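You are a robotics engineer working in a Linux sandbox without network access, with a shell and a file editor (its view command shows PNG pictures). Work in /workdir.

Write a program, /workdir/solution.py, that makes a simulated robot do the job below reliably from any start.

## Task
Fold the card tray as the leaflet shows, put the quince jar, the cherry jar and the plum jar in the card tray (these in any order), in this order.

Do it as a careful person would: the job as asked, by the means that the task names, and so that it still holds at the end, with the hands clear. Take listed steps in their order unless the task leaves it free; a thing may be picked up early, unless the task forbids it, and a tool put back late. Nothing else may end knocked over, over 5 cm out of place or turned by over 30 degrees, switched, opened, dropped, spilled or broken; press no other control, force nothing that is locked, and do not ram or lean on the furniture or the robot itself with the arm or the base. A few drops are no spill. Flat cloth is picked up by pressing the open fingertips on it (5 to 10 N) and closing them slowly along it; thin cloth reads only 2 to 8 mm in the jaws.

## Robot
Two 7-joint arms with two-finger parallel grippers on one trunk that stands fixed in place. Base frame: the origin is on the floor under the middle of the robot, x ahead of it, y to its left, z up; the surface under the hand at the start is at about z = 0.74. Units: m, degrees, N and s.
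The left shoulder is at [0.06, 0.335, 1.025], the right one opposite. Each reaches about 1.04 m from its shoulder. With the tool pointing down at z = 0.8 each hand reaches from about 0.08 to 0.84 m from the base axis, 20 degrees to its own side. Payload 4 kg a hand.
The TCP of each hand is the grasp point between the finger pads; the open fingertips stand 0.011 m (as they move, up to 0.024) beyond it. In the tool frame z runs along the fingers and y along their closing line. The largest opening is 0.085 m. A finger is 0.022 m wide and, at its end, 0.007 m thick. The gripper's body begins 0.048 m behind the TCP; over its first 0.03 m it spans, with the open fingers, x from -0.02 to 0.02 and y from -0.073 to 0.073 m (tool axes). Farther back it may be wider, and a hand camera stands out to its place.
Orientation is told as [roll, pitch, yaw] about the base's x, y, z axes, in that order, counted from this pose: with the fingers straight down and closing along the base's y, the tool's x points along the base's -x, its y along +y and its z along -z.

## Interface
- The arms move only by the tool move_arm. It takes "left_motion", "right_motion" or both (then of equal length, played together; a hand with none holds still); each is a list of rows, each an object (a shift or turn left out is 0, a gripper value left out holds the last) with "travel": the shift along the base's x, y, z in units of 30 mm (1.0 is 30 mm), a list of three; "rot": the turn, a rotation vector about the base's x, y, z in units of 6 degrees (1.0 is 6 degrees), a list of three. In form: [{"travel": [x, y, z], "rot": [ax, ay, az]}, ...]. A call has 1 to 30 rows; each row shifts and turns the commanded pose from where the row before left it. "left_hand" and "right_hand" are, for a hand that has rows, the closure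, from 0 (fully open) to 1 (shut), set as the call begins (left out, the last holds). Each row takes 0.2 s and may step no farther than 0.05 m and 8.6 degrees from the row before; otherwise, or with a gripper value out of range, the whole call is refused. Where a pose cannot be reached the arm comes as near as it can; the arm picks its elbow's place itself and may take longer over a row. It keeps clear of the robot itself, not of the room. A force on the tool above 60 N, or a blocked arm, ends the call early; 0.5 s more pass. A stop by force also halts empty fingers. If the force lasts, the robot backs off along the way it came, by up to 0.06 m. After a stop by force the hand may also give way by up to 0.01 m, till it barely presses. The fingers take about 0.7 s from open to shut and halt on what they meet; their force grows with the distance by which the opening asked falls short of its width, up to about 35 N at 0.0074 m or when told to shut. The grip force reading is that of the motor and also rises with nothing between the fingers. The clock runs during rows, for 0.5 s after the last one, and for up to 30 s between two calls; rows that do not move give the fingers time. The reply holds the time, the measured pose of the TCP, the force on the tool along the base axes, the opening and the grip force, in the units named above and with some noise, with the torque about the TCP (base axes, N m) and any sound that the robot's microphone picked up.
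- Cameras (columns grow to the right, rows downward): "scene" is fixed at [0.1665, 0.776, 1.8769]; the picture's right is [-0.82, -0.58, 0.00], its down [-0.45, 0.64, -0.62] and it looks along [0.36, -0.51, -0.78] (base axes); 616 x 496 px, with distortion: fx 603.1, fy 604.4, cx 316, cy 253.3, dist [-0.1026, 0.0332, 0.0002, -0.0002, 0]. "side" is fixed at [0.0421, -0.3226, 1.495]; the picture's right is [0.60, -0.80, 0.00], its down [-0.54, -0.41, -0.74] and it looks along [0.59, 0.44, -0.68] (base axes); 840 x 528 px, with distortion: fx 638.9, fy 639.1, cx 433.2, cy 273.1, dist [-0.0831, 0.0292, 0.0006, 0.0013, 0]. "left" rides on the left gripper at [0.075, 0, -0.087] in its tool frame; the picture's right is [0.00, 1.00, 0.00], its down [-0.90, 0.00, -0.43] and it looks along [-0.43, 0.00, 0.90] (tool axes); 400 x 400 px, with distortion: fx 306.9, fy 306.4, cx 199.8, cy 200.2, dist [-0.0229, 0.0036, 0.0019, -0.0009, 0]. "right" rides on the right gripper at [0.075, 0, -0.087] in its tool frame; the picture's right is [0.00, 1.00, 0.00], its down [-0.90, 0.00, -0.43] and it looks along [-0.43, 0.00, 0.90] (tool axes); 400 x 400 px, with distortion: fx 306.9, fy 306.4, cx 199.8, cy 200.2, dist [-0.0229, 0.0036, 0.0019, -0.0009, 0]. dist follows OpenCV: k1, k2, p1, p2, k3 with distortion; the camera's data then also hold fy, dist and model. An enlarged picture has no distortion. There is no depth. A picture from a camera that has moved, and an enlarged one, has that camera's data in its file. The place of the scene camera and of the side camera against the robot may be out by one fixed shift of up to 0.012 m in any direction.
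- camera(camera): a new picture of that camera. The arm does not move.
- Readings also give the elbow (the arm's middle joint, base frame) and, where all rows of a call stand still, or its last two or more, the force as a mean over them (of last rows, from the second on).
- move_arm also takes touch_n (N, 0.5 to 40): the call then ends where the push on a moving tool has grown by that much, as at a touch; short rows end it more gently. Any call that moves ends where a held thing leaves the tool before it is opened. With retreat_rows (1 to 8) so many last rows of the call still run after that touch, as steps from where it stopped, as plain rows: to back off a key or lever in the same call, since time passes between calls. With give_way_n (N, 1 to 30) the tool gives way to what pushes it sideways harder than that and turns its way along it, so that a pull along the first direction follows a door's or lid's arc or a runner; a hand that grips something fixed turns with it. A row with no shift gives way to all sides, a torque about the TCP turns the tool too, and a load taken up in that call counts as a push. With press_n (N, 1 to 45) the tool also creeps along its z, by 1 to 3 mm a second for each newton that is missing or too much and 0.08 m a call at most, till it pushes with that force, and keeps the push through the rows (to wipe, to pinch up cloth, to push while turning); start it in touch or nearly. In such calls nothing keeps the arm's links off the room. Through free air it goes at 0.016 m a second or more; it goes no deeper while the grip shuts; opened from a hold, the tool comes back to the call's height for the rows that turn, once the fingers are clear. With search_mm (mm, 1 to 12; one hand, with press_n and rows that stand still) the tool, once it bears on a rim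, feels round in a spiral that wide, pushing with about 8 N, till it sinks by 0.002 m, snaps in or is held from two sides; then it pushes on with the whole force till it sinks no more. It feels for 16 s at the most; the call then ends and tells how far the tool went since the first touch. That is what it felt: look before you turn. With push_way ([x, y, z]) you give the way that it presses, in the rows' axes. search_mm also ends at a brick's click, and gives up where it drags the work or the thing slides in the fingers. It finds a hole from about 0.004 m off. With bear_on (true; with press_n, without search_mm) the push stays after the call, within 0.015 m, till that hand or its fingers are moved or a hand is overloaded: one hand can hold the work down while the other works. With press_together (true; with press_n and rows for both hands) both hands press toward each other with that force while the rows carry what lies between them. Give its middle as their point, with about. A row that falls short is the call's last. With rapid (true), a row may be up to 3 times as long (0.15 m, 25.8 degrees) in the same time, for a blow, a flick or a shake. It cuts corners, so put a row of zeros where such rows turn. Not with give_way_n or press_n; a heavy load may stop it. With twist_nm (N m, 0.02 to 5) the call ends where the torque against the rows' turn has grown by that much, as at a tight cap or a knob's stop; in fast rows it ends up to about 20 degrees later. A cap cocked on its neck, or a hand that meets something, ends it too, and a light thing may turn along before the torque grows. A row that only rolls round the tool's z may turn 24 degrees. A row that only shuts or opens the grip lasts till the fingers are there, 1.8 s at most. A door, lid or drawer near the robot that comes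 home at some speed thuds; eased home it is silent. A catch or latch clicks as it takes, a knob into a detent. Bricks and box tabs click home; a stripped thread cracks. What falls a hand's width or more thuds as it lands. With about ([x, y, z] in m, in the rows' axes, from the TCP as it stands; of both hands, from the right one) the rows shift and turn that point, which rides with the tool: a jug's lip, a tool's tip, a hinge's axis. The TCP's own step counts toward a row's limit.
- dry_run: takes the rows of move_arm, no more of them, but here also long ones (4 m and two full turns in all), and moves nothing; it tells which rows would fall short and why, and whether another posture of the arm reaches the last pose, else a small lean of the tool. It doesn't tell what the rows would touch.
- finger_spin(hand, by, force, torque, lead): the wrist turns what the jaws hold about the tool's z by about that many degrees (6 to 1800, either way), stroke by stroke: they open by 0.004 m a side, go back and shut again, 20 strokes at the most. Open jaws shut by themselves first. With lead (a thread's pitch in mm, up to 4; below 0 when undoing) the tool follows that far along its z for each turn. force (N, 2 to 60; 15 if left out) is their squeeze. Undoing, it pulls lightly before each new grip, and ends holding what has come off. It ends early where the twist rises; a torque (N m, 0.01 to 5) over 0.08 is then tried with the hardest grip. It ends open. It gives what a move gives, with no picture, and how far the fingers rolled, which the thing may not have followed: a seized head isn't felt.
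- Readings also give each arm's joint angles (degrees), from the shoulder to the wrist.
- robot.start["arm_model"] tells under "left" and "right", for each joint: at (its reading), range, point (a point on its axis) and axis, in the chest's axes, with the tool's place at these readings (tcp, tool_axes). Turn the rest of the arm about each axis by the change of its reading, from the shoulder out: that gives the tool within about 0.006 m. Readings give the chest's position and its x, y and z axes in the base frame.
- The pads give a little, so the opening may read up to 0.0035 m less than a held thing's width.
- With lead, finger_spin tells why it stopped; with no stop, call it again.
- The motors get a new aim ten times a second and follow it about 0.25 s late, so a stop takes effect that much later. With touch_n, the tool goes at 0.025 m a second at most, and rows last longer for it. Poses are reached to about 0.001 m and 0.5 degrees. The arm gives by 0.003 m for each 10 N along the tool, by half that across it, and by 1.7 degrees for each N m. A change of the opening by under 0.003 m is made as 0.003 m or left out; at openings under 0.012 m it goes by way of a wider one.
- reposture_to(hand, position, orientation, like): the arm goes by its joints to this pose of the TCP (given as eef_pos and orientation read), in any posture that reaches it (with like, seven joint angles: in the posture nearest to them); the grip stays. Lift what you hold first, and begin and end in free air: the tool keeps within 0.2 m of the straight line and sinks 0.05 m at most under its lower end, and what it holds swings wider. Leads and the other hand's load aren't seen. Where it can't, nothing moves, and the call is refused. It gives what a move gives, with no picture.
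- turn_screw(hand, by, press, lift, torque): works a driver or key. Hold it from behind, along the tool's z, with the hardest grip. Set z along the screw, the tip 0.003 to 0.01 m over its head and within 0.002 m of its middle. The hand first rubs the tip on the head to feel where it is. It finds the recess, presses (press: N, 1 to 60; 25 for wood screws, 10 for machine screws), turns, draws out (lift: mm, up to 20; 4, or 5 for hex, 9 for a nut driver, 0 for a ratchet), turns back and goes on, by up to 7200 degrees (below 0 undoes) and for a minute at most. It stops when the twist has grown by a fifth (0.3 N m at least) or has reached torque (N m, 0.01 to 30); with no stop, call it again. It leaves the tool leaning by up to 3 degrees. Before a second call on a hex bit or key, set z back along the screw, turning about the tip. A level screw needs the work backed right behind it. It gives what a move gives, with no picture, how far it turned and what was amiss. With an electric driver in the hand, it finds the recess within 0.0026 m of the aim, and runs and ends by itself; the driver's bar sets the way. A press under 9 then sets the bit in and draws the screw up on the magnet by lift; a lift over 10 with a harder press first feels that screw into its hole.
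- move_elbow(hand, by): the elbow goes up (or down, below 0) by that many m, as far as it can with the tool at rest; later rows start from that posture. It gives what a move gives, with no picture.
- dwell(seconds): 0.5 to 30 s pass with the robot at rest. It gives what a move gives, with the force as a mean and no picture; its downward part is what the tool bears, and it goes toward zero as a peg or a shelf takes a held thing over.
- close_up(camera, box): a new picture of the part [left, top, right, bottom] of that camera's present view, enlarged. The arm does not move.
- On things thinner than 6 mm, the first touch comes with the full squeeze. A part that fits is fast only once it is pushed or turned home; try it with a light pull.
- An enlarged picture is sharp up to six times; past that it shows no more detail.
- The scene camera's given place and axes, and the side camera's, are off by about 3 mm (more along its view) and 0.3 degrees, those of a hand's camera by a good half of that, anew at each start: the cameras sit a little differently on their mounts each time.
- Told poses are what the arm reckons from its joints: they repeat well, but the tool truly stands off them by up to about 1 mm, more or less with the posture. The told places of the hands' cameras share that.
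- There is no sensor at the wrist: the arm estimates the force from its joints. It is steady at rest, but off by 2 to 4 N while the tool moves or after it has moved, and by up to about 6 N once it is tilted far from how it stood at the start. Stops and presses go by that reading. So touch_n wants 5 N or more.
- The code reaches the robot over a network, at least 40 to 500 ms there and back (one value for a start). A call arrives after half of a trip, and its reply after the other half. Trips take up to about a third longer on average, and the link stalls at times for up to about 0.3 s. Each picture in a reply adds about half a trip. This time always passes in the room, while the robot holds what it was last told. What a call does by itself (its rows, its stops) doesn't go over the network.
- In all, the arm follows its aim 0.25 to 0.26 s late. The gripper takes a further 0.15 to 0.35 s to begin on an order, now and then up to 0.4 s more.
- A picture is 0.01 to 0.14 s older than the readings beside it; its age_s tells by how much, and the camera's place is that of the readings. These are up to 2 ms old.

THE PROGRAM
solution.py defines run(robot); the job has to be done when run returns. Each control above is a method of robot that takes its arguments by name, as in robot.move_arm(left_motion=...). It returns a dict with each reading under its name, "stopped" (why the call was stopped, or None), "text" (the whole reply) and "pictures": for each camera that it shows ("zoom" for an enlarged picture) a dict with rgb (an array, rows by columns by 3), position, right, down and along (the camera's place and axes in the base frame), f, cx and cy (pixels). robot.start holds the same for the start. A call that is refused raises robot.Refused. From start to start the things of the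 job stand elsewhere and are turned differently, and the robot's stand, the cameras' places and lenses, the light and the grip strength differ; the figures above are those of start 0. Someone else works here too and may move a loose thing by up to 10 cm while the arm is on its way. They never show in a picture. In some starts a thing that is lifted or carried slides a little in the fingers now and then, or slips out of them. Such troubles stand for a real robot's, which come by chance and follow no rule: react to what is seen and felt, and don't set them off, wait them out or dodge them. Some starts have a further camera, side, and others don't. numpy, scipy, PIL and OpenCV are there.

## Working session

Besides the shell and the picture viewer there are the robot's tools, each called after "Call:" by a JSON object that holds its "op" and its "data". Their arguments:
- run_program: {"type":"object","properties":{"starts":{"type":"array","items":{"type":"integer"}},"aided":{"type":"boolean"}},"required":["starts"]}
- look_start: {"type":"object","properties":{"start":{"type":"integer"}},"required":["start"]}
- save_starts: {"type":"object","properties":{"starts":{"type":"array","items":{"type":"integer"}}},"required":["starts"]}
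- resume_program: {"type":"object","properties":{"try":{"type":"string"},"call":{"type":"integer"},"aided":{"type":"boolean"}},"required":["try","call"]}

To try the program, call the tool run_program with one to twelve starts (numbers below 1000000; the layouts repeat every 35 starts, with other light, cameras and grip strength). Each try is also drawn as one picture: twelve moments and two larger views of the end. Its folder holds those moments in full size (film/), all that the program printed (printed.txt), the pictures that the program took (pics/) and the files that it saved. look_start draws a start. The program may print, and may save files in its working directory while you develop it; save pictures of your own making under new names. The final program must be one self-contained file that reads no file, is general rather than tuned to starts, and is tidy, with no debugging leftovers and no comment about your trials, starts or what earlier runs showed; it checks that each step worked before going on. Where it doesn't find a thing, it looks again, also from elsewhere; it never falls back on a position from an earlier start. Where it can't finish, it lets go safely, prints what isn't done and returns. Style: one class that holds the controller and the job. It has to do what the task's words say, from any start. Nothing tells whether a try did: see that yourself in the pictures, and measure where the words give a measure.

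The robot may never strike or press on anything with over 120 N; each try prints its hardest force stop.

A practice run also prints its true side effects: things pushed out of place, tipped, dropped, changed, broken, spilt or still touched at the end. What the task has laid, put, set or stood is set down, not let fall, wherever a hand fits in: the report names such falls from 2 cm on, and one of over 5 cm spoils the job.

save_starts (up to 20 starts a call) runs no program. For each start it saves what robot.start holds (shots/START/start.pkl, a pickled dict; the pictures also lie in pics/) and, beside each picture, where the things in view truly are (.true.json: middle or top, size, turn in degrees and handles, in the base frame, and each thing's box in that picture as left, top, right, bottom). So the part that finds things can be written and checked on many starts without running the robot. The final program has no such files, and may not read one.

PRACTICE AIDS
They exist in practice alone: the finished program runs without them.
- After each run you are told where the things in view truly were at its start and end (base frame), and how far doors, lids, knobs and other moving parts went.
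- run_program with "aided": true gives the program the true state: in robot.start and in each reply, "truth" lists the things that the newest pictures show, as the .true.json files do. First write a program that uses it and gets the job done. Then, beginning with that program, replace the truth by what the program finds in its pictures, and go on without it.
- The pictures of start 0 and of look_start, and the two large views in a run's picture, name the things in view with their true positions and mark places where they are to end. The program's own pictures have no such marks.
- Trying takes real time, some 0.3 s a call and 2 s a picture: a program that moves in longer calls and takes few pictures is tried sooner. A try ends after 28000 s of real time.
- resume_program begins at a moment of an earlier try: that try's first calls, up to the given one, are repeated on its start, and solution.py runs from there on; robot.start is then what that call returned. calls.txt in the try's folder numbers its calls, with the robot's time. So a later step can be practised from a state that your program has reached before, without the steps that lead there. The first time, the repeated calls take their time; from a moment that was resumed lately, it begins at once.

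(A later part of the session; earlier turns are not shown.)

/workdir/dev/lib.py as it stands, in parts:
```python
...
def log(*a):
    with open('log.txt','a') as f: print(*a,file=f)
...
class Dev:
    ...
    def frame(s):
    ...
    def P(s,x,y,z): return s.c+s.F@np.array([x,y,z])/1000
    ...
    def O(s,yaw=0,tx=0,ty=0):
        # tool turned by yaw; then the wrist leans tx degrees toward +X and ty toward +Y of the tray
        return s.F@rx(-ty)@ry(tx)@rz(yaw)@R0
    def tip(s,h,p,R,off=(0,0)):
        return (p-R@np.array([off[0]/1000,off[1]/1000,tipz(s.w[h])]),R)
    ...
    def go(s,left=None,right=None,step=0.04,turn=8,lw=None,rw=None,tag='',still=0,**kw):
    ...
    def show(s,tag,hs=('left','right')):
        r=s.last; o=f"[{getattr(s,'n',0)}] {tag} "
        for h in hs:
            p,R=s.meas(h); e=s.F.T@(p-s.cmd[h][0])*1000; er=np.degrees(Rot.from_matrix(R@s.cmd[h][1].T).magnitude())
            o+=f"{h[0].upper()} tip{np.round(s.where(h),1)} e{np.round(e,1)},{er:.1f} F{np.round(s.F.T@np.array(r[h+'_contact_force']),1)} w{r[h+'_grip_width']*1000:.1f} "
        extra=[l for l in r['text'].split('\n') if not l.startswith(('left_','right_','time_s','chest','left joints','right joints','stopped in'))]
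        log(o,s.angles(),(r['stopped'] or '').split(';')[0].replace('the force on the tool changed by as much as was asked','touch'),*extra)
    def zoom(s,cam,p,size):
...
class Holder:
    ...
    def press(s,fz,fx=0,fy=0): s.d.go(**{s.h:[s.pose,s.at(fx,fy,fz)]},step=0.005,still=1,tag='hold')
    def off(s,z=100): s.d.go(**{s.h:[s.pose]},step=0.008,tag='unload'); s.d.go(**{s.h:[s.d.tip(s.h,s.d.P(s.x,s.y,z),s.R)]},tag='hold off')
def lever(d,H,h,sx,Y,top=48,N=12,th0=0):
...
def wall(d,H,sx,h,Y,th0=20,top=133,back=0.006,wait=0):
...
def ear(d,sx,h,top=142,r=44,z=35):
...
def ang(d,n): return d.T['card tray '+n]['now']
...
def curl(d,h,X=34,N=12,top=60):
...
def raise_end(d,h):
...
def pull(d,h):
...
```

View /workdir/view/sheet.png

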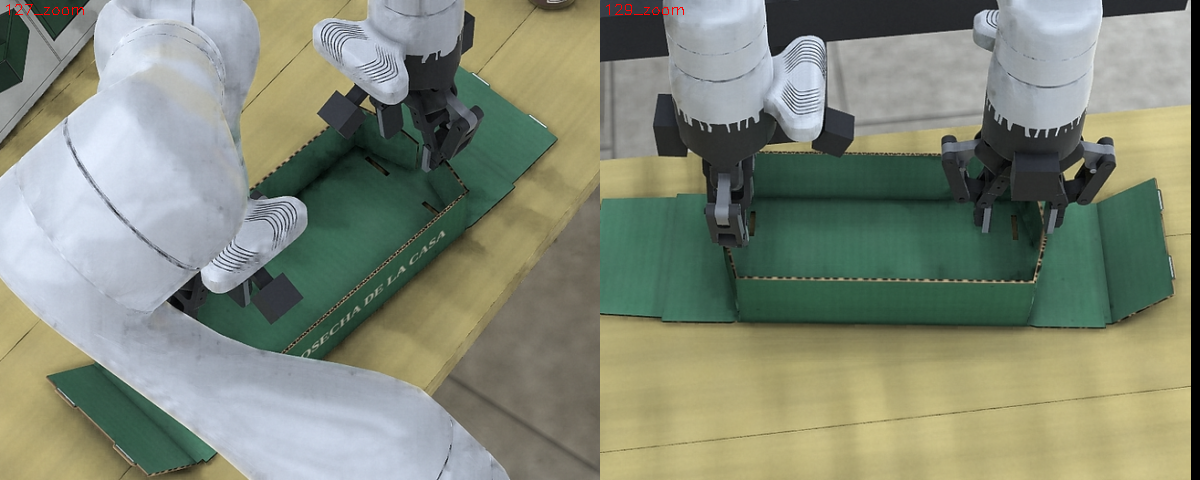

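```bash
cd /workdir && ls && ls dev && cat dev/lib.py && cat dev/mk.sh last.sh lg.sh
```

```text
dev
geo.py
last.sh
lg.sh
pics
runs
shots
solution.py
start0
view
e1.py
e10.py
e11.py
e12.py
e13.py
e14.py
e15.py
e16.py
e17.py
e18.py
e19.py
e2.py
e20.py
e21.py
e3.py
e4.py
e5.py
e6.py
e7.py
e8.py
e9.py
fitk.py
handview.py
kin.py
lib.py
mk.sh
ortho.py
sheet.py
import numpy as np, cv2, pickle
from scipy.spatial.transform import Rotation as Rot
np.set_printoptions(precision=4, suppress=True, linewidth=200)
R0=np.diag([-1.,1.,-1.])
def rx(a): return Rot.from_euler('x',a,degrees=True).as_matrix()
def ry(a): return Rot.from_euler('y',a,degrees=True).as_matrix()
def rz(a): return Rot.from_euler('z',a,degrees=True).as_matrix()
def ori(rpy): return Rot.from_euler('xyz',rpy,degrees=True).as_matrix()@R0
def rpy(R): return Rot.from_matrix(R@R0).as_euler('xyz',degrees=True)
TABLE=0.74
MODEL={'left': {'at': [4.65, 19.76, -31.54, 86.43, 10.46, 76.78, 142.94], 'range': [[-175.0, 175.0], [-126.0, 126.0], [-175.0, 175.0], [2.0, 145.0], [-175.0, 175.0], [-117.0, 117.0], [-175.0, 175.0]], 'point': [[0.06, 0.33, -0.1284], [0.0604, 0.3354, 0.0], [0.1319, 0.3359, 0.198], [0.1992, 0.325, 0.3971], [0.3574, 0.1975, 0.3505], [0.4396, 0.1351, 0.3262], [0.4394, 0.135, 0.1588]], 'axis': [[0.0, 0.0, -1.0], [0.0811, 0.9967, 0.0], [0.337, -0.0274, 0.9411], [0.5599, 0.8095, -0.1769], [0.7765, -0.5871, -0.229], [0.6031, 0.7977, -0.0001], [-0.0003, 0.0001, -1.0]], 'slides': [False, False, False, False, False, False, False], 'tcp': [0.4394, 0.135, 0.0167], 'tool_axes': [[-1.0, 0.0006, 0.0003], [0.0006, 1.0, 0.0001], [-0.0003, 0.0001, -1.0]]}, 'right': {'at': [-28.03, 30.6, -66.24, 82.12, 28.14, 85.09, 142.43], 'range': [[-175.0, 175.0], [-126.0, 126.0], [-175.0, 175.0], [2.0, 145.0], [-175.0, 175.0], [-117.0,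 117.0], [-175.0, 175.0]], 'point': [[0.06, -0.33, -0.1284], [0.0575, -0.3347, 0.0], [0.149, -0.3907, 0.1811], [0.2403, -0.4364, 0.3651], [0.402, -0.3055, 0.3503], [0.4856, -0.2411, 0.3413], [0.4861, -0.2416, 0.1739]], 'axis': [[0.0, 0.0, 1.0], [0.4699, 0.8827, 0.0], [-0.4494, 0.2392, -0.8607], [-0.506, 0.7259, 0.4659], [-0.7909, -0.606, 0.0851], [-0.6085, 0.7935, -0.0045], [-0.0031, 0.0033, 1.0]], 'slides': [False, False, False, False, False, False, False], 'tcp': [0.4865, -0.242, 0.0318], 'tool_axes': [[-1.0, 0.0016, -0.0032], [0.0016, 1.0, -0.0033], [0.0031, -0.0033, -1.0]]}}
def log(*a):
    with open('log.txt','a') as f: print(*a,file=f)
def tipz(w):
    # how far the fingertips stand beyond the TCP at opening w
    return np.interp(w,[0,0.02,0.04,0.06,0.075,0.085],[0.024,0.0237,0.022,0.0185,0.0145,0.011])+0.0007
class Dev:
    def __init__(s,robot):
        s.r=robot; s.last=robot.start; s.T={}; s.cmd={}; s.w={}
        s.sync(); s.note(robot.start)
        for h in('left','right'): s.w[h]=s.last[h+'_grip_width']
    def meas(s,h): return np.array(s.last[h+'_eef_pos']),ori(s.last[h+'_orientation'])
    def sync(s,hs=('left','right')):
        for h in hs: s.cmd[h]=s.meas(h)
    def note(s,r):
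        t=r.get('truth')
        if t:
            if isinstance(t,dict): t=t['things']
            s.fresh=set()
            for x in t: s.T[x['name']]=x; s.fresh.add(x['name'])
    def angles(s):
        out=[]
        for n in ['front wall','back wall','left front ear','left back ear','right front ear','right back ear','left outer wall','left wall top','left inner wall','right outer wall','right wall top','right inner wall']:
            x=s.T.get('card tray '+n)
            ab=''.join(w[0] for w in n.split()).upper()
            if x and abs(x['now'])>0.6: out.append(f"{ab}={x['now']:.1f}"+('' if 'card tray '+n in s.fresh else '?'))
        t=s.T.get('card tray')
        if t: out.append(f"|{np.round(s.loc(np.array(t['centre']))).astype(int)} a{(t['yaw']%180)-90-s.a:.0f} t{t['tilt']}")
        return ' '.join(out)
    def frame(s):
        # tray frame: X across (away from the robot), Y along (to the left), origin on the table
        T=s.T; c=np.array(T['card tray']['centre']); a=T['card tray']['yaw']
        pts=[];loc=[]
        for n,l in [('left outer wall',(0,-123.3)),('right outer wall',(0,123.3)),('front wall',(66.5,0)),('back wall',(-66.5,0))]:
            pass
        a=(a%180)-90
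        for A,B,k in [('left inner wall','right inner wall','pivot')]:
            if 'card tray '+A in s.fresh and 'card tray '+B in s.fresh:
                d=np.array(T['card tray '+A][k])-np.array(T['card tray '+B][k])
                if np.linalg.norm(d)>0.38: a=(np.degrees(np.arctan2(d[1],d[0]))%180)-90
        s.c=np.array([c[0],c[1],TABLE]); s.a=a; s.F=rz(a)
    def P(s,x,y,z): return s.c+s.F@np.array([x,y,z])/1000
    def loc(s,p): return s.F.T@(p-s.c)*1000
    def O(s,yaw=0,tx=0,ty=0):
        # tool turned by yaw; then the wrist leans tx degrees toward +X and ty toward +Y of the tray
        return s.F@rx(-ty)@ry(tx)@rz(yaw)@R0
    def tip(s,h,p,R,off=(0,0)):
        return (p-R@np.array([off[0]/1000,off[1]/1000,tipz(s.w[h])]),R)
    def jac(s,h):
        m=MODEL[h]; R=np.eye(3); t=np.zeros(3); pts=[];axs=[]
        for p,a,dq in zip(np.array(m['point']),np.array(m['axis']),np.radians(np.array(s.last[h+'_joint angles'])-m['at'])):
            pts.append(R@p+t); axs.append(R@a)
            Q=Rot.from_rotvec(a/np.linalg.norm(a)*dq).as_matrix(); t=t+R@(p-Q@p); R=R@Q
        tcp=R@np.array(m['tcp'])+t; pts=np.array(pts);axs=np.array(axs)
        return np.vstack([np.cross(axs,tcp-pts).T,axs.T])
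    def load(s,h,pose,push):
        # pose to command so that the tool stands at pose while it pushes with push (tray axes)
        p,R=pose; F=-s.F@np.array(push,float); z=R[:,2]; w=np.r_[F,np.cross(z*tipz(s.w[h]),F)]
        J=s.jac(h); e=J@((J.T@w)/np.array([1500,1000,900,1600,400,400,1500]))
        e[:3]+=0.00026*z*(z@F)+0.00011*(F-z*(z@F)); e[3:]+=0.008*w[3:]
        return p-e[:3],Rot.from_rotvec(-e[3:]).as_matrix()@R
    def where(s,h,off=(0,0)):
        p,R=s.meas(h); return s.loc(p+R@np.array([off[0]/1000,off[1]/1000,tipz(s.last[h+'_grip_width'])]))
    def dense(s,h,wps,step,turn):
        p,R=s.cmd[h]; out=[]
        for q,Q in wps:
            rv=Rot.from_matrix(Q@R.T).as_rotvec()
            n=max(1,int(np.ceil(max(np.linalg.norm(q-p)/step,np.degrees(np.linalg.norm(rv))/turn)-1e-6)))
            for i in range(1,n+1): out.append((p+(q-p)*i/n,Rot.from_rotvec(rv*i/n).as_matrix()@R))
            p,R=q,Q
        return out
    def go(s,left=None,right=None,step=0.04,turn=8,lw=None,rw=None,tag='',still=0,**kw):
        paths={}
        for h,w,g in(('left',left,lw),('right',right,rw)):
            if w is None and g is not None: w=[s.cmd[h]]
            if w is not None:
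                if isinstance(w,tuple): w=[w]
                paths[h]=s.dense(h,w,step,turn)
            if g is not None: s.w[h]=g
        n=max(map(len,paths.values()))+still
        for h in paths: paths[h]+= [paths[h][-1]]*(n-len(paths[h]))
        for i in range(0,n,30):
            a=dict(kw)
            for h,g in(('left',lw),('right',rw)):
                if h not in paths: continue
                rows=[];p,R=s.cmd[h]
                for q,Q in paths[h][i:i+30]:
                    rows.append({'travel':((q-p)/0.03).tolist(),'rot':(np.degrees(Rot.from_matrix(Q@R.T).as_rotvec())/6).tolist()}); p,R=q,Q
                a[h+'_motion']=rows; s.cmd[h]=(p,R)
                if g is not None: a[h+'_hand']=float(np.clip(1-g/0.085,0,1))
            r=s.r.move_arm(**a); s.last=r; s.note(r); s.n=getattr(s,'n',0)+1
            s.show(tag,paths)
            with open('raw.pkl','ab') as f: pickle.dump((tag,list(paths),dict(s.cmd),{k:v for k,v in r.items() if k not in('pictures','text')}),f)
            short=[h for h in paths if h+' hand out of reach' in r['text']]
            if r['stopped'] or 'press_n' in kw or 'give_way_n' in kw:
                s.sync(paths)
            s.sync(short)
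            if r['stopped'] or short: break
        return r
    def show(s,tag,hs=('left','right')):
        r=s.last; o=f"[{getattr(s,'n',0)}] {tag} "
        for h in hs:
            p,R=s.meas(h); e=s.F.T@(p-s.cmd[h][0])*1000; er=np.degrees(Rot.from_matrix(R@s.cmd[h][1].T).magnitude())
            o+=f"{h[0].upper()} tip{np.round(s.where(h),1)} e{np.round(e,1)},{er:.1f} F{np.round(s.F.T@np.array(r[h+'_contact_force']),1)} w{r[h+'_grip_width']*1000:.1f} "
        extra=[l for l in r['text'].split('\n') if not l.startswith(('left_','right_','time_s','chest','left joints','right joints','stopped in'))]
        log(o,s.angles(),(r['stopped'] or '').split(';')[0].replace('the force on the tool changed by as much as was asked','touch'),*extra)
    def zoom(s,cam,p,size):
        if not hasattr(s,'cams'): s.cams=dict(s.r.start['pictures'])
        if cam not in s.cams or cam in('left','right'):
            s.cams[cam]=s.r.camera(camera=cam)['pictures'][cam]; s.n=getattr(s,'n',0)+1
        c=s.cams[cam]
        d=p-np.array(c['position']); z=d@c['along']; u=c['cx']+c['f']*(d@c['right'])/z; v=c['cy']+c['f']*(d@c['down'])/z
        h=size*c['f']/z/2; H,W=c['rgb'].shape[:2]; k=W/H
        s.n=getattr(s,'n',0)+1
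        r=s.r.close_up(camera=cam,box=[int(max(0,u-h*k)),int(max(0,v-h)),int(min(W,u+h*k)),int(min(H,v+h))]); s.note(r); return r

def cs(a): return np.cos(np.radians(a)),np.sin(np.radians(a))
SY={'left':1,'right':-1}; OTHER={'left':'right','right':'left'}

def park(d,h):
    d.go(**{h:d.tip(h,d.P(-30,SY[h]*300,220),d.O())},tag='park')
class Holder:
    def __init__(s,d,h,x,y,tilt=30,yaw=0,tx=0,over=True):
        s.d=d; s.h=h; R=d.O(yaw,tx,SY[h]*tilt); d.w[h]=0; s.x=x; s.y=y; s.R=R
        d.go(**{h:[d.tip(h,d.P(x,y,100),R)]*over+[d.tip(h,d.P(x,y,14),R)],h[0]+'w':0},tag='hold over')
        s.pose=d.tip(h,d.P(x,y,2.6+7*np.sin(np.radians(tilt))),R)
    def at(s,fx,fy,fz): return s.d.load(s.h,s.pose,(fx,fy,-fz))
    def press(s,fz,fx=0,fy=0): s.d.go(**{s.h:[s.pose,s.at(fx,fy,fz)]},step=0.005,still=1,tag='hold')
    def off(s,z=100): s.d.go(**{s.h:[s.pose]},step=0.008,tag='unload'); s.d.go(**{s.h:[s.d.tip(s.h,s.d.P(s.x,s.y,z),s.R)]},tag='hold off')
def lever(d,H,h,sx,Y,top=48,N=12,th0=0):
    R=d.O(0,0,0); d.w[h]=0
    T=lambda x,z: d.tip(h,d.P(sx*(x+11),Y,z),R)
    c0,s0=cs(th0); x0=66.5+63.5*c0; z0=63.5*s0; m=max(0,z0-6)
    L=np.hypot(x0+66.5,z0); a0=np.degrees(np.arctan2(z0,x0+66.5))
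    d.go(**{h:[T(x0+7,110),T(x0+7,10)],h[0]+'w':0},tag='lever over')
    if th0==0: d.go(**{h:d.load(h,T(x0+4,0),(0,0,-3))},step=0.004,tag='table')
    def arc(a,n=N,dn=0,gap=0):
        c,s=cs(a+a0); t=2.2*min(1,a/15)
        return d.load(h,T(-66.5+(L-0.5+gap)*c,L*s-m),(sx*(-n*c-t*s),0,-n*s+t*c-dn))
    d.go(**{h:arc(0,N,3*(th0==0)),H.h:H.at(sx*N*0.4,0,35)},step=0.004,still=1,tag='preload')
    d.go(**{h:[arc(a) for a in np.linspace(0,15,11)]},step=0.006,tag='arc')
    d.go(**{h:[arc(a) for a in np.linspace(15,top,15)]},step=0.01,tag='arc')
    d.go(**{h:[arc(a) for a in np.linspace(top,20,15)]},step=0.01,tag='arc back')
    d.go(**{h:[arc(20,0,0,15)],H.h:H.at(0,0,20)},step=0.005,tag='off')
    d.go(**{h:[T(150,130)]},tag='up')
    d.go(**{H.h:[H.pose,d.tip(H.h,d.P(H.x,H.y,35),H.R)]},step=0.004,tag='rock')
def wall(d,H,sx,h,Y,th0=20,top=133,back=0.006,wait=0):
    R=d.O(0,0,0); d.w[h]=0
    T=lambda x,z: d.tip(h,d.P(sx*(x+11),Y,z),R)
    def push(a,f=1):
        c,s=cs(a)
        if a<90: return d.load(h,T(66.5+63.5*c+1.5*s,63.5*s-13),(-sx*f*0.39/(0.0635*s+0.02*c),0,0))
        return d.load(h,T(66.5+50*c+1.5*s,1.5+50*s),(-sx*7*s*f,0,7*c*f))
    d.go(**{h:[T(136,110),T(136,max(4,63.5*cs(th0)[1]-13))],h[0]+'w':0},tag='wall over')
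    d.go(**{h:[push(a) for a in np.linspace(th0,60,9)]},step=0.008,tag='push')
    d.go(**{h:[push(a) for a in np.linspace(60,top,12)]},step=0.008,still=1+wait,tag='push')
    d.go(**{h:[push(a,(a-85)/(top-85)) for a in np.linspace(top,85,9)]+[T(80,52)]},step=back,tag='back')
    d.go(**{h:[T(84,110)]},tag='up')
def ear(d,sx,h,top=142,r=44,z=35):
    sy=SY[h]; R=d.O(0,0,0); d.w[h]=0
    def at(a,z=z,gap=0):
        c,s=cs(a)
        x=66.5-r*s+1.5*c+11*np.clip(c*4,-1,1)+gap*c; y=120+r*c+1.5*s+12.5*np.clip(s*4,-1,1)+gap*s
        return d.tip(h,d.P(sx*x,sy*y,z),R)
    d.go(**{h:[at(0,110,20),at(0,z,20)]},tag='ear over')
    d.go(**{h:[at(a) for a in np.linspace(0,60,8)]},step=0.01,tag='ear push')
    d.go(**{h:[at(a) for a in np.linspace(60,top,10)]},step=0.01,still=18,tag='ear push')
    d.go(**{h:[at(a) for a in np.linspace(top,80,10)]+[at(75,z,5)]},step=0.006,tag='ear back')
    d.go(**{h:[at(75,110,5)]},tag='ear up')
def ang(d,n): return d.T['card tray '+n]['now']
def repush(d,sx,h,Y,top,wait,th0=60):
    R=d.O(0,0,0); d.w[h]=0
    T=lambda x,z: d.tip(h,d.P(sx*(x+11),Y,z),R)
    def push(a,f=1):
        c,s=cs(a)
        if a<90: return d.load(h,T(66.5+63.5*c+1.5*s,63.5*s-13),(-sx*f*0.39/(0.0635*s+0.02*c),0,0))
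        return d.load(h,T(66.5+50*c+1.5*s,1.5+50*s),(-sx*7*s*f,0,7*c*f))
    d.go(**{h:[T(105,110),T(105,45)]},tag='over')
    d.go(**{h:[push(a) for a in np.linspace(th0,top,12)]},step=0.01,tag='push')
    for i in range(3):
        d.last=d.r.dwell(seconds=wait/3); d.show('dwell',[h])
    d.go(**{h:[push(a,(a-85)/(top-85)) for a in np.linspace(top,85,9)]+[T(80,52),T(100,52)]},step=0.008,tag='back')
    d.go(**{h:[T(105,110)]},tag='up')
def curl(d,h,X=34,N=12,top=60):
    sy=SY[h]; R=d.O(); d.w[h]=0
    T=lambda u,z: d.tip(h,d.P(X,sy*(u+7),z),R)
    d.go(**{h:[T(268,100),T(265,10)],h[0]+'w':0},tag='flap over')
    d.go(**{h:d.load(h,T(261,0),(0,0,-3))},step=0.004,tag='table')
    def arc(a,n=N,dn=0,gap=0):
        c,s=cs(a); t=2.2*min(1,a/30); L=66.5+gap
        return d.load(h,T(190+L*c,L*s),(0,sy*(-n*c-t*s),-n*s+t*c-dn))
    d.go(**{h:arc(0,N,3)},step=0.004,tag='preload')
    d.go(**{h:[arc(a) for a in np.linspace(0,top,15)]},step=0.007,still=10,tag='curl')
    d.go(**{h:[arc(top,3),arc(40,0,0,3),arc(30,0,0,20)]},step=0.008,tag='off')
def raise_end(d,h):
    sy=SY[h]; R=d.O(); w=0.046; d.w[h]=w
    B=lambda u,z: d.tip(h,d.P(0,sy*(u+7+w*500),z),R)
    d.go(**{h:[B(275,40)],h[0]+'w':w},still=3,tag='again')
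    d.go(**{h:[B(266,4)]},step=0.008,tag='again')
    def A(p):
        c,s=cs(p); return B(195.5+66*c,1.4+66*s-np.interp(p,[15,80],[14,22]))
    d.go(**{h:[A(p) for p in np.linspace(15,80,10)]},step=0.01,tag='curl')
    def up(a):
        c,s=cs(a); r=np.interp(a,[27,50],[94,90]); return B(123.3+r*c,1.4+r*s)
    d.go(**{h:[up(a) for a in np.linspace(27,118,18)]},step=0.012,tag='up')
    def over(b,r=44):
        c,s=cs(b); return B(121-r*s+1.4*c,66+r*c+1.4*s)
    d.go(**{h:[over(b) for b in np.linspace(75,88,3)]},step=0.01,tag='over')
def pull(d,h):
    sy=SY[h]; R=d.O(-90); d.w[h]=0.085
    T=lambda z: d.tip(h,d.P(0,sy*125,z),R)
    d.go(**{h:[T(110)],h[0]+'w':0.085},tag='pull over')
    d.go(**{h:[T(75)]},step=0.01,tag='pull over')
    d.go(**{h:[d.load(h,T(66),(0,0,-8))]},step=0.004,tag='pull press')
    for w in(70,58,48):
        d.w[h]=w/1000
        d.go(**{h:[d.load(h,T(np.interp(w,[48,85],[60,66])),(0,0,-10))],h[0]+'w':w/1000},still=2,tag='pull')
#!/bin/bash
cd /workdir/dev; cat lib.py $1 > ../solution.py
#!/bin/bash
ls -d /workdir/runs/*/ | sort | tail -1
#!/bin/bash
D=${2:+$(ls -d /workdir/runs/$2*/)}; D=${D:-$(/workdir/last.sh)}
sed -E 's/w0\.0//g; s/ e\[[^]]*\],[0-9.]+//g; s/ +/ /g; s/\[ /[/g' ${D}log.txt | cut -c1-200 | sed -n "${1:-1,\$}p"
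```

```bash
cd /workdir && cat dev/e14.py dev/e19.py dev/e21.py; cat dev/sheet.py; cat dev/ortho.py; cat geo.py
```

```text
def run(robot):
    d=Dev(robot); d.frame(); log(d.c,d.a)
    H=Holder(d,'left',100,25); H.press(35)
    lever(d,H,'right',-1,-20)
    d.go(right=d.tip('right',d.P(0,-140,150),d.O()),left=d.tip('left',d.P(0,100,150),H.R)); d.frame()
    H=Holder(d,'left',-100,25); H.press(35)
    lever(d,H,'right',1,-20,N=7,th0=ang(d,'back wall'))
    d.go(right=d.tip('right',d.P(150,-60,150),d.O()),left=d.tip('left',d.P(0,25,100),H.R)); d.frame()
    H=Holder(d,'left',0,25); H.press(35)
    wall(d,H,1,'right',-20,ang(d,'back wall'))
    d.go(right=d.tip('right',d.P(0,-120,130),d.O()))
    wall(d,H,-1,'right',-20,ang(d,'front wall'),wait=15)
    d.frame()
    d.go(right=d.tip('right',d.P(-95,-160,110),d.O()))
    ear(d,-1,'right'); ear(d,1,'right')
    d.zoom('scene',d.P(0,-120,40),0.3); d.zoom('side',d.P(0,-120,40),0.3)
    d.show('both')
def run(robot):
    d=Dev(robot); d.frame(); log(d.c,d.a); h='right'; sy=-1
    R=d.O(); d.w[h]=0.046
    def Q(u,z,w): # u of the outer pad
        d.w[h]=w/1000; return d.tip(h,d.P(0,sy*(u-w/2),z),R)
    for u,z in [(128,60),(126,50),(125,40),(125,30)]:
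        d.go(right=Q(u,z,46),step=0.005,tag=f'down {z}')
    d.zoom('side',d.P(0,-120,40),0.22)
    for w in [38,30,24,18,14,11,8]:
        d.go(right=Q(125,28,w),rw=w/1000,step=0.003,still=2,tag=f'close {w}')
        log('   grip',d.last['right_gripper_force'])
    d.zoom('side',d.P(0,-120,40),0.22)
    d.go(right=Q(130,28,24),rw=0.024,still=3,tag='open')
    d.go(right=Q(130,100,24),step=0.02,tag='up')
    d.zoom('side',d.P(0,-120,40),0.22)
    d.show('both')
def run(robot):
    d=Dev(robot); d.frame(); log(d.c,d.a); d.w['left']=0
    d.go(left=[d.tip('left',d.P(0,25,30),d.O(0,0,30)),d.tip('left',d.P(0,40,130),d.O(0,0,15)),d.tip('left',d.P(95,160,130),d.O())],step=0.02,tag='off')
    d.go(right=d.tip('right',d.P(0,-35,130),d.O()))
    H=Holder(d,'right',0,-35,tilt=8); H.press(32)
    ear(d,1,'left'); ear(d,-1,'left')
    d.go(left=d.tip('left',d.P(0,260,130),d.O()))
    curl(d,'left'); raise_end(d,'left')
    H.off(120)
    pull(d,'right')
    d.zoom('side',d.P(0,0,40),0.4); d.zoom('scene',d.P(0,0,40),0.4)
    d.show('both'); log(d.last['text'])
import sys,glob,cv2,numpy as np,os
os.path.exists("/workdir/view/sheet.png") and os.remove("/workdir/view/sheet.png")
D=sorted(glob.glob('/workdir/runs/*/'))[-1] if len(sys.argv)<2 or sys.argv[1]=='-' else glob.glob(f'/workdir/runs/{sys.argv[1]}*/')[0]
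pat=sys.argv[2] if len(sys.argv)>2 else '*zoom'
cols=int(sys.argv[3]) if len(sys.argv)>3 else 4
h=int(sys.argv[4]) if len(sys.argv)>4 else 360
fs=sorted(glob.glob(D+f'pics/{pat}.png'))
if len(sys.argv)>5: fs=eval('fs['+sys.argv[5]+']')
ims=[]
for f in fs:
    im=cv2.imread(f); w=int(h*1.25); k=h/im.shape[0]; im=cv2.resize(im,None,fx=k,fy=k,interpolation=cv2.INTER_AREA)
    t=np.zeros((h,w,3),'u1'); x=max(0,(im.shape[1]-w)//2); im=im[:h,x:x+w]; t[:im.shape[0],:im.shape[1]]=im
    cv2.putText(t,os.path.basename(f)[:-4],(3,14),0,0.5,(0,0,255),1); ims.append(t)
cols=min(cols,len(ims))
while len(ims)%cols: ims.append(ims[0]*0)
cv2.imwrite('/workdir/view/sheet.png',np.vstack([np.hstack(ims[i:i+cols]) for i in range(0,len(ims),cols)]))
import pickle,numpy as np,cv2
out,c0,a=pickle.load(open('/workdir/runs/011_start20//pics.pkl','rb'))
t=np.radians(a); F=np.array([[np.cos(t),-np.sin(t),0],[np.sin(t),np.cos(t),0],[0,0,1]])
y,x=np.meshgrid(np.arange(-275,-85,0.2),np.arange(-140,140,0.2))
P=c0+np.stack([x,y,0*x+3],-1)@F.T/1000
im=np.zeros(x.shape+(3,),'u1')
for c in out[:5]:
    Q=P-c['position']; z=Q@c['along']; u=(c['cx']+c['f']*(Q@c['right'])/z).astype('f4'); v=(c['cy']+c['f']*(Q@c['down'])/z).astype('f4')
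    m=(u>0)&(u<399)&(v>0)&(v<399)
    im[m]=cv2.remap(c['rgb'],u,v,cv2.INTER_CUBIC)[m]
im=np.ascontiguousarray(im.transpose(1,0,2))
for a in range(-140,140,10):
    cv2.line(im,((a+140)*5,0),((a+140)*5,12),(255,0,0),1); cv2.putText(im,str(a),((a+140)*5+1,24),0,0.4,(255,0,0))
for a in range(-270,-85,10):
    cv2.line(im,(0,(a+275)*5),(12,(a+275)*5),(255,0,0),1); cv2.putText(im,str(a),(14,(a+275)*5+4),0,0.4,(255,0,0))
cv2.imwrite('/workdir/view/ortho.png',im[...,::-1])
import json,pickle,glob,collections
import numpy as np
acc=collections.defaultdict(list)
for s in range(35):
    T={}
    for f in glob.glob(f'shots/{s}/pics/*.true.json'):
        for r in json.load(open(f))['things']: T[r['name']]=r
    t=T['card tray']; c=np.array(t['centre']); a=np.radians(t['yaw'])
    if 'card tray left inner wall' in T and 'card tray right inner wall' in T:
        d=np.array(T['card tray right inner wall']['centre'])-np.array(T['card tray left inner wall']['centre'])
        a=np.arctan2(d[1],d[0])
    R=np.array([[np.cos(a),np.sin(a),0],[-np.sin(a),np.cos(a),0],[0,0,1]])
    c[2]=0.74
    for n,r in T.items():
        if n.startswith('card tray'):
            for k in ('centre','pivot','top'):
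                if k in r: acc[n,k].append(R@(np.array(r[k])-c))
            if 'handles' in r: acc[n,'handle'].append(R@(np.array(r['handles'][0])-c))
    if s==34: print(T['leaflet'])
for k in sorted(acc): print(k,len(acc[k]),np.round(np.mean(acc[k],0)*1000,1),np.round(np.std(acc[k],0)*1000,1))
```

```bash
cd /workdir && cat > dev/e22.py <<'EOF'
def run(robot):
    d=Dev(robot); d.frame(); log(d.c,d.a)
    H=Holder(d,'left',100,25); H.press(35)
    lever(d,H,'right',-1,-20)
    d.go(right=d.tip('right',d.P(0,-140,150),d.O()),left=d.tip('left',d.P(0,100,150),H.R)); d.frame()
    H=Holder(d,'left',-100,25); H.press(35)
    lever(d,H,'right',1,-20,N=7,th0=ang(d,'back wall'))
    d.go(right=d.tip('right',d.P(150,-60,150),d.O()),left=d.tip('left',d.P(0,25,100),H.R)); d.frame()
    H=Holder(d,'left',0,25); H.press(35)
    wall(d,H,1,'right',-20,ang(d,'back wall'),wait=15)
    d.go(right=d.tip('right',d.P(0,-120,130),d.O()))
    wall(d,H,-1,'right',-20,ang(d,'front wall'),wait=15)
    d.frame()
    d.go(right=d.tip('right',d.P(-95,-160,110),d.O()))
    ear(d,-1,'right'); ear(d,1,'right')
    d.go(right=d.tip('right',d.P(0,-200,130),d.O()))
    H.off(130)
    d.go(left=[d.tip('left',d.P(95,160,130),d.O())],tag='away')
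    d.frame()
    H=Holder(d,'right',0,-35,tilt=8); H.press(32)
    ear(d,1,'left'); ear(d,-1,'left')
    d.go(left=d.tip('left',d.P(0,260,130),d.O()))
    curl(d,'left'); raise_end(d,'left')
    H.off(120)
    pull(d,'right')
    d.zoom('side',d.P(0,0,40),0.4); d.zoom('scene',d.P(0,0,40),0.4)
    d.show('both')
    h='left'; sy=1; R=d.O()
    def Q(u,z,w):
        d.w[h]=w/1000; return d.tip(h,d.P(0,sy*(u-w/2),z),R)
    for u,z in [(128,60),(126,50),(125,40),(125,30)]:
        d.go(left=Q(u,z,46),step=0.005,tag=f'down {z}')
    d.zoom('side',d.P(0,120,40),0.22)
    for w in [38,30,24,18,14,11,8]:
        d.go(left=Q(125,28,w),lw=w/1000,step=0.003,still=2,tag=f'close {w}')
        log('   grip',d.last['left_gripper_force'])
    d.zoom('side',d.P(0,120,40),0.22)
    d.go(left=Q(130,28,24),lw=0.024,still=3,tag='open')
    d.go(left=Q(130,100,24),step=0.02,tag='up')
    d.zoom('side',d.P(0,120,40),0.22)
    d.show('both')
EOF
dev/mk.sh e22.py
```

```text
(no output)
```

Call:
{"op": "run_program", "data": {"starts": [20], "aided": true}}

```text
start 20: the program ran to its end; ended at 237 s after 100 calls; force stops 0; side effects: harvest right front ear is still touched; harvest right back ear is still touched; harvest left side is still touched; harvest left inner is still touched; picture: runs/031_start20/film.png
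truly, at the start (base frame, m): card tray middle [0.498, 0.08, 0.741], turned -98.0 degrees; quince jar middle [0.54, 0.473, 0.776], turned -148.0 degrees; card tray inside top [0.502, 0.08, 0.743], turned -98.0 degrees; cherry jar middle [0.515, -0.421, 0.776], turned -160.0 degrees; plum jar middle [0.5, -0.311, 0.776], turned -101.0 degrees; card tray front wall middle [0.401, 0.095, 0.741], turned to 0.0 degrees (shut 90.0, open 0.0); card tray left front ear middle [0.424, 0.243, 0.741], turned to 0.0 degrees (shut 90.0, open 0.0); card tray left outer wall middle [0.52, 0.234, 0.741], turned to 0.0 degrees (shut 90.0, open 0.0); card tray right inner wall middle [0.465, -0.141, 0.741], turned to 0.0 degrees (shut 90.0, open 0.0); card tray left wall top middle [0.525, 0.268, 0.741], turned to 0.0 degrees (shut 90.0, open 0.0); card tray right wall top middle [0.47, -0.108, 0.741], turned to 0.0 degrees (shut 90.0, open 0.0); card tray back wall middle [0.595, 0.066, 0.741], turned to 0.0 degrees (shut 90.0, open 0.0); card tray left inner wall middle [0.53, 0.302, 0.741], turned to 0.0 degrees (shut 90.0, open 0.0); card tray left back ear middle [0.615, 0.215, 0.741], turned to 0.0 degrees (shut 90.0, open 0.0); card tray right outer wall middle [0.475, -0.073, 0.741], turned to 0.0 degrees (shut 90.0, open 0.0); card tray right front ear middle [0.38, -0.054, 0.741], turned to 0.0 degrees (shut 90.0, open 0.0)
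truly, at the end (base frame, m): card tray middle [0.498, 0.087, 0.762], turned -98.0 degrees; quince jar middle [0.54, 0.473, 0.776], turned -148.0 degrees; card tray inside top [0.502, 0.087, 0.764], turned -98.0 degrees; cherry jar middle [0.515, -0.421, 0.776], turned -160.0 degrees; plum jar middle [0.5, -0.311, 0.776], turned -101.0 degrees; card tray left wall top middle [0.516, 0.207, 0.849], turned to 27.2 degrees (shut 90.0, open 0.0); card tray left inner wall middle [0.512, 0.179, 0.836], turned to 95.0 degrees (shut 90.0, open 0.0); card tray left outer wall middle [0.516, 0.208, 0.815], turned to 79.9 degrees (shut 90.0, open 0.0); card tray right front ear middle [0.44, -0.039, 0.771], turned to 69.5 degrees (shut 90.0, open 0.0); card tray right back ear middle [0.517, -0.05, 0.771], turned to 70.0 degrees (shut 90.0, open 0.0); card tray left back ear middle [0.552, 0.194, 0.813], turned to 88.8 degrees (shut 90.0, open 0.0); card tray left front ear middle [0.478, 0.205, 0.813], turned to 88.8 degrees (shut 90.0, open 0.0); card tray right outer wall middle [0.475, -0.064, 0.741], turned to 9.7 degrees (shut 90.0, open 0.0); card tray right wall top middle [0.47, -0.099, 0.741], turned to 0.0 degrees (shut 90.0, open 0.0); card tray right inner wall middle [0.465, -0.133, 0.742], turned to 0.0 degrees (shut 90.0, open 0.0); card tray front wall middle [0.431, 0.092, 0.793], turned to 88.7 degrees (shut 90.0, open 0.0)
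truly, parts that move: card tray front wall turns from 90 (shut) to 0 (open) degrees: 0 at the start, 0 to 134.6 on the way, 88.7 at the end; card tray left front ear turns from 90 (shut) to 0 (open) degrees: 0 at the start, -0.8 to 129.4 on the way, 88.8 at the end; card tray left outer wall turns from 90 (shut) to 0 (open) degrees: 0 at the start, 0 to 91.2 on the way, 79.9 at the end; card tray right inner wall turns from 90 (shut) to 0 (open) degrees: 0 at the start, 0 to 0 on the way, 0 at the end; card tray left wall top turns from 90 (shut) to 0 (open) degrees: 0 at the start, -0.3 to 52.4 on the way, 27.2 at the end; card tray right wall top turns from 90 (shut) to 0 (open) degrees: 0 at the start, 0 to 0 on the way, 0 at the end; card tray back wall turns from 90 (shut) to 0 (open) degrees: 0 at the start, 0 to 135.4 on the way, 90.2 at the end; card tray left inner wall turns from 90 (shut) to 0 (open) degrees: 0 at the start, 0 to 140.6 on the way, 95 at the end
```

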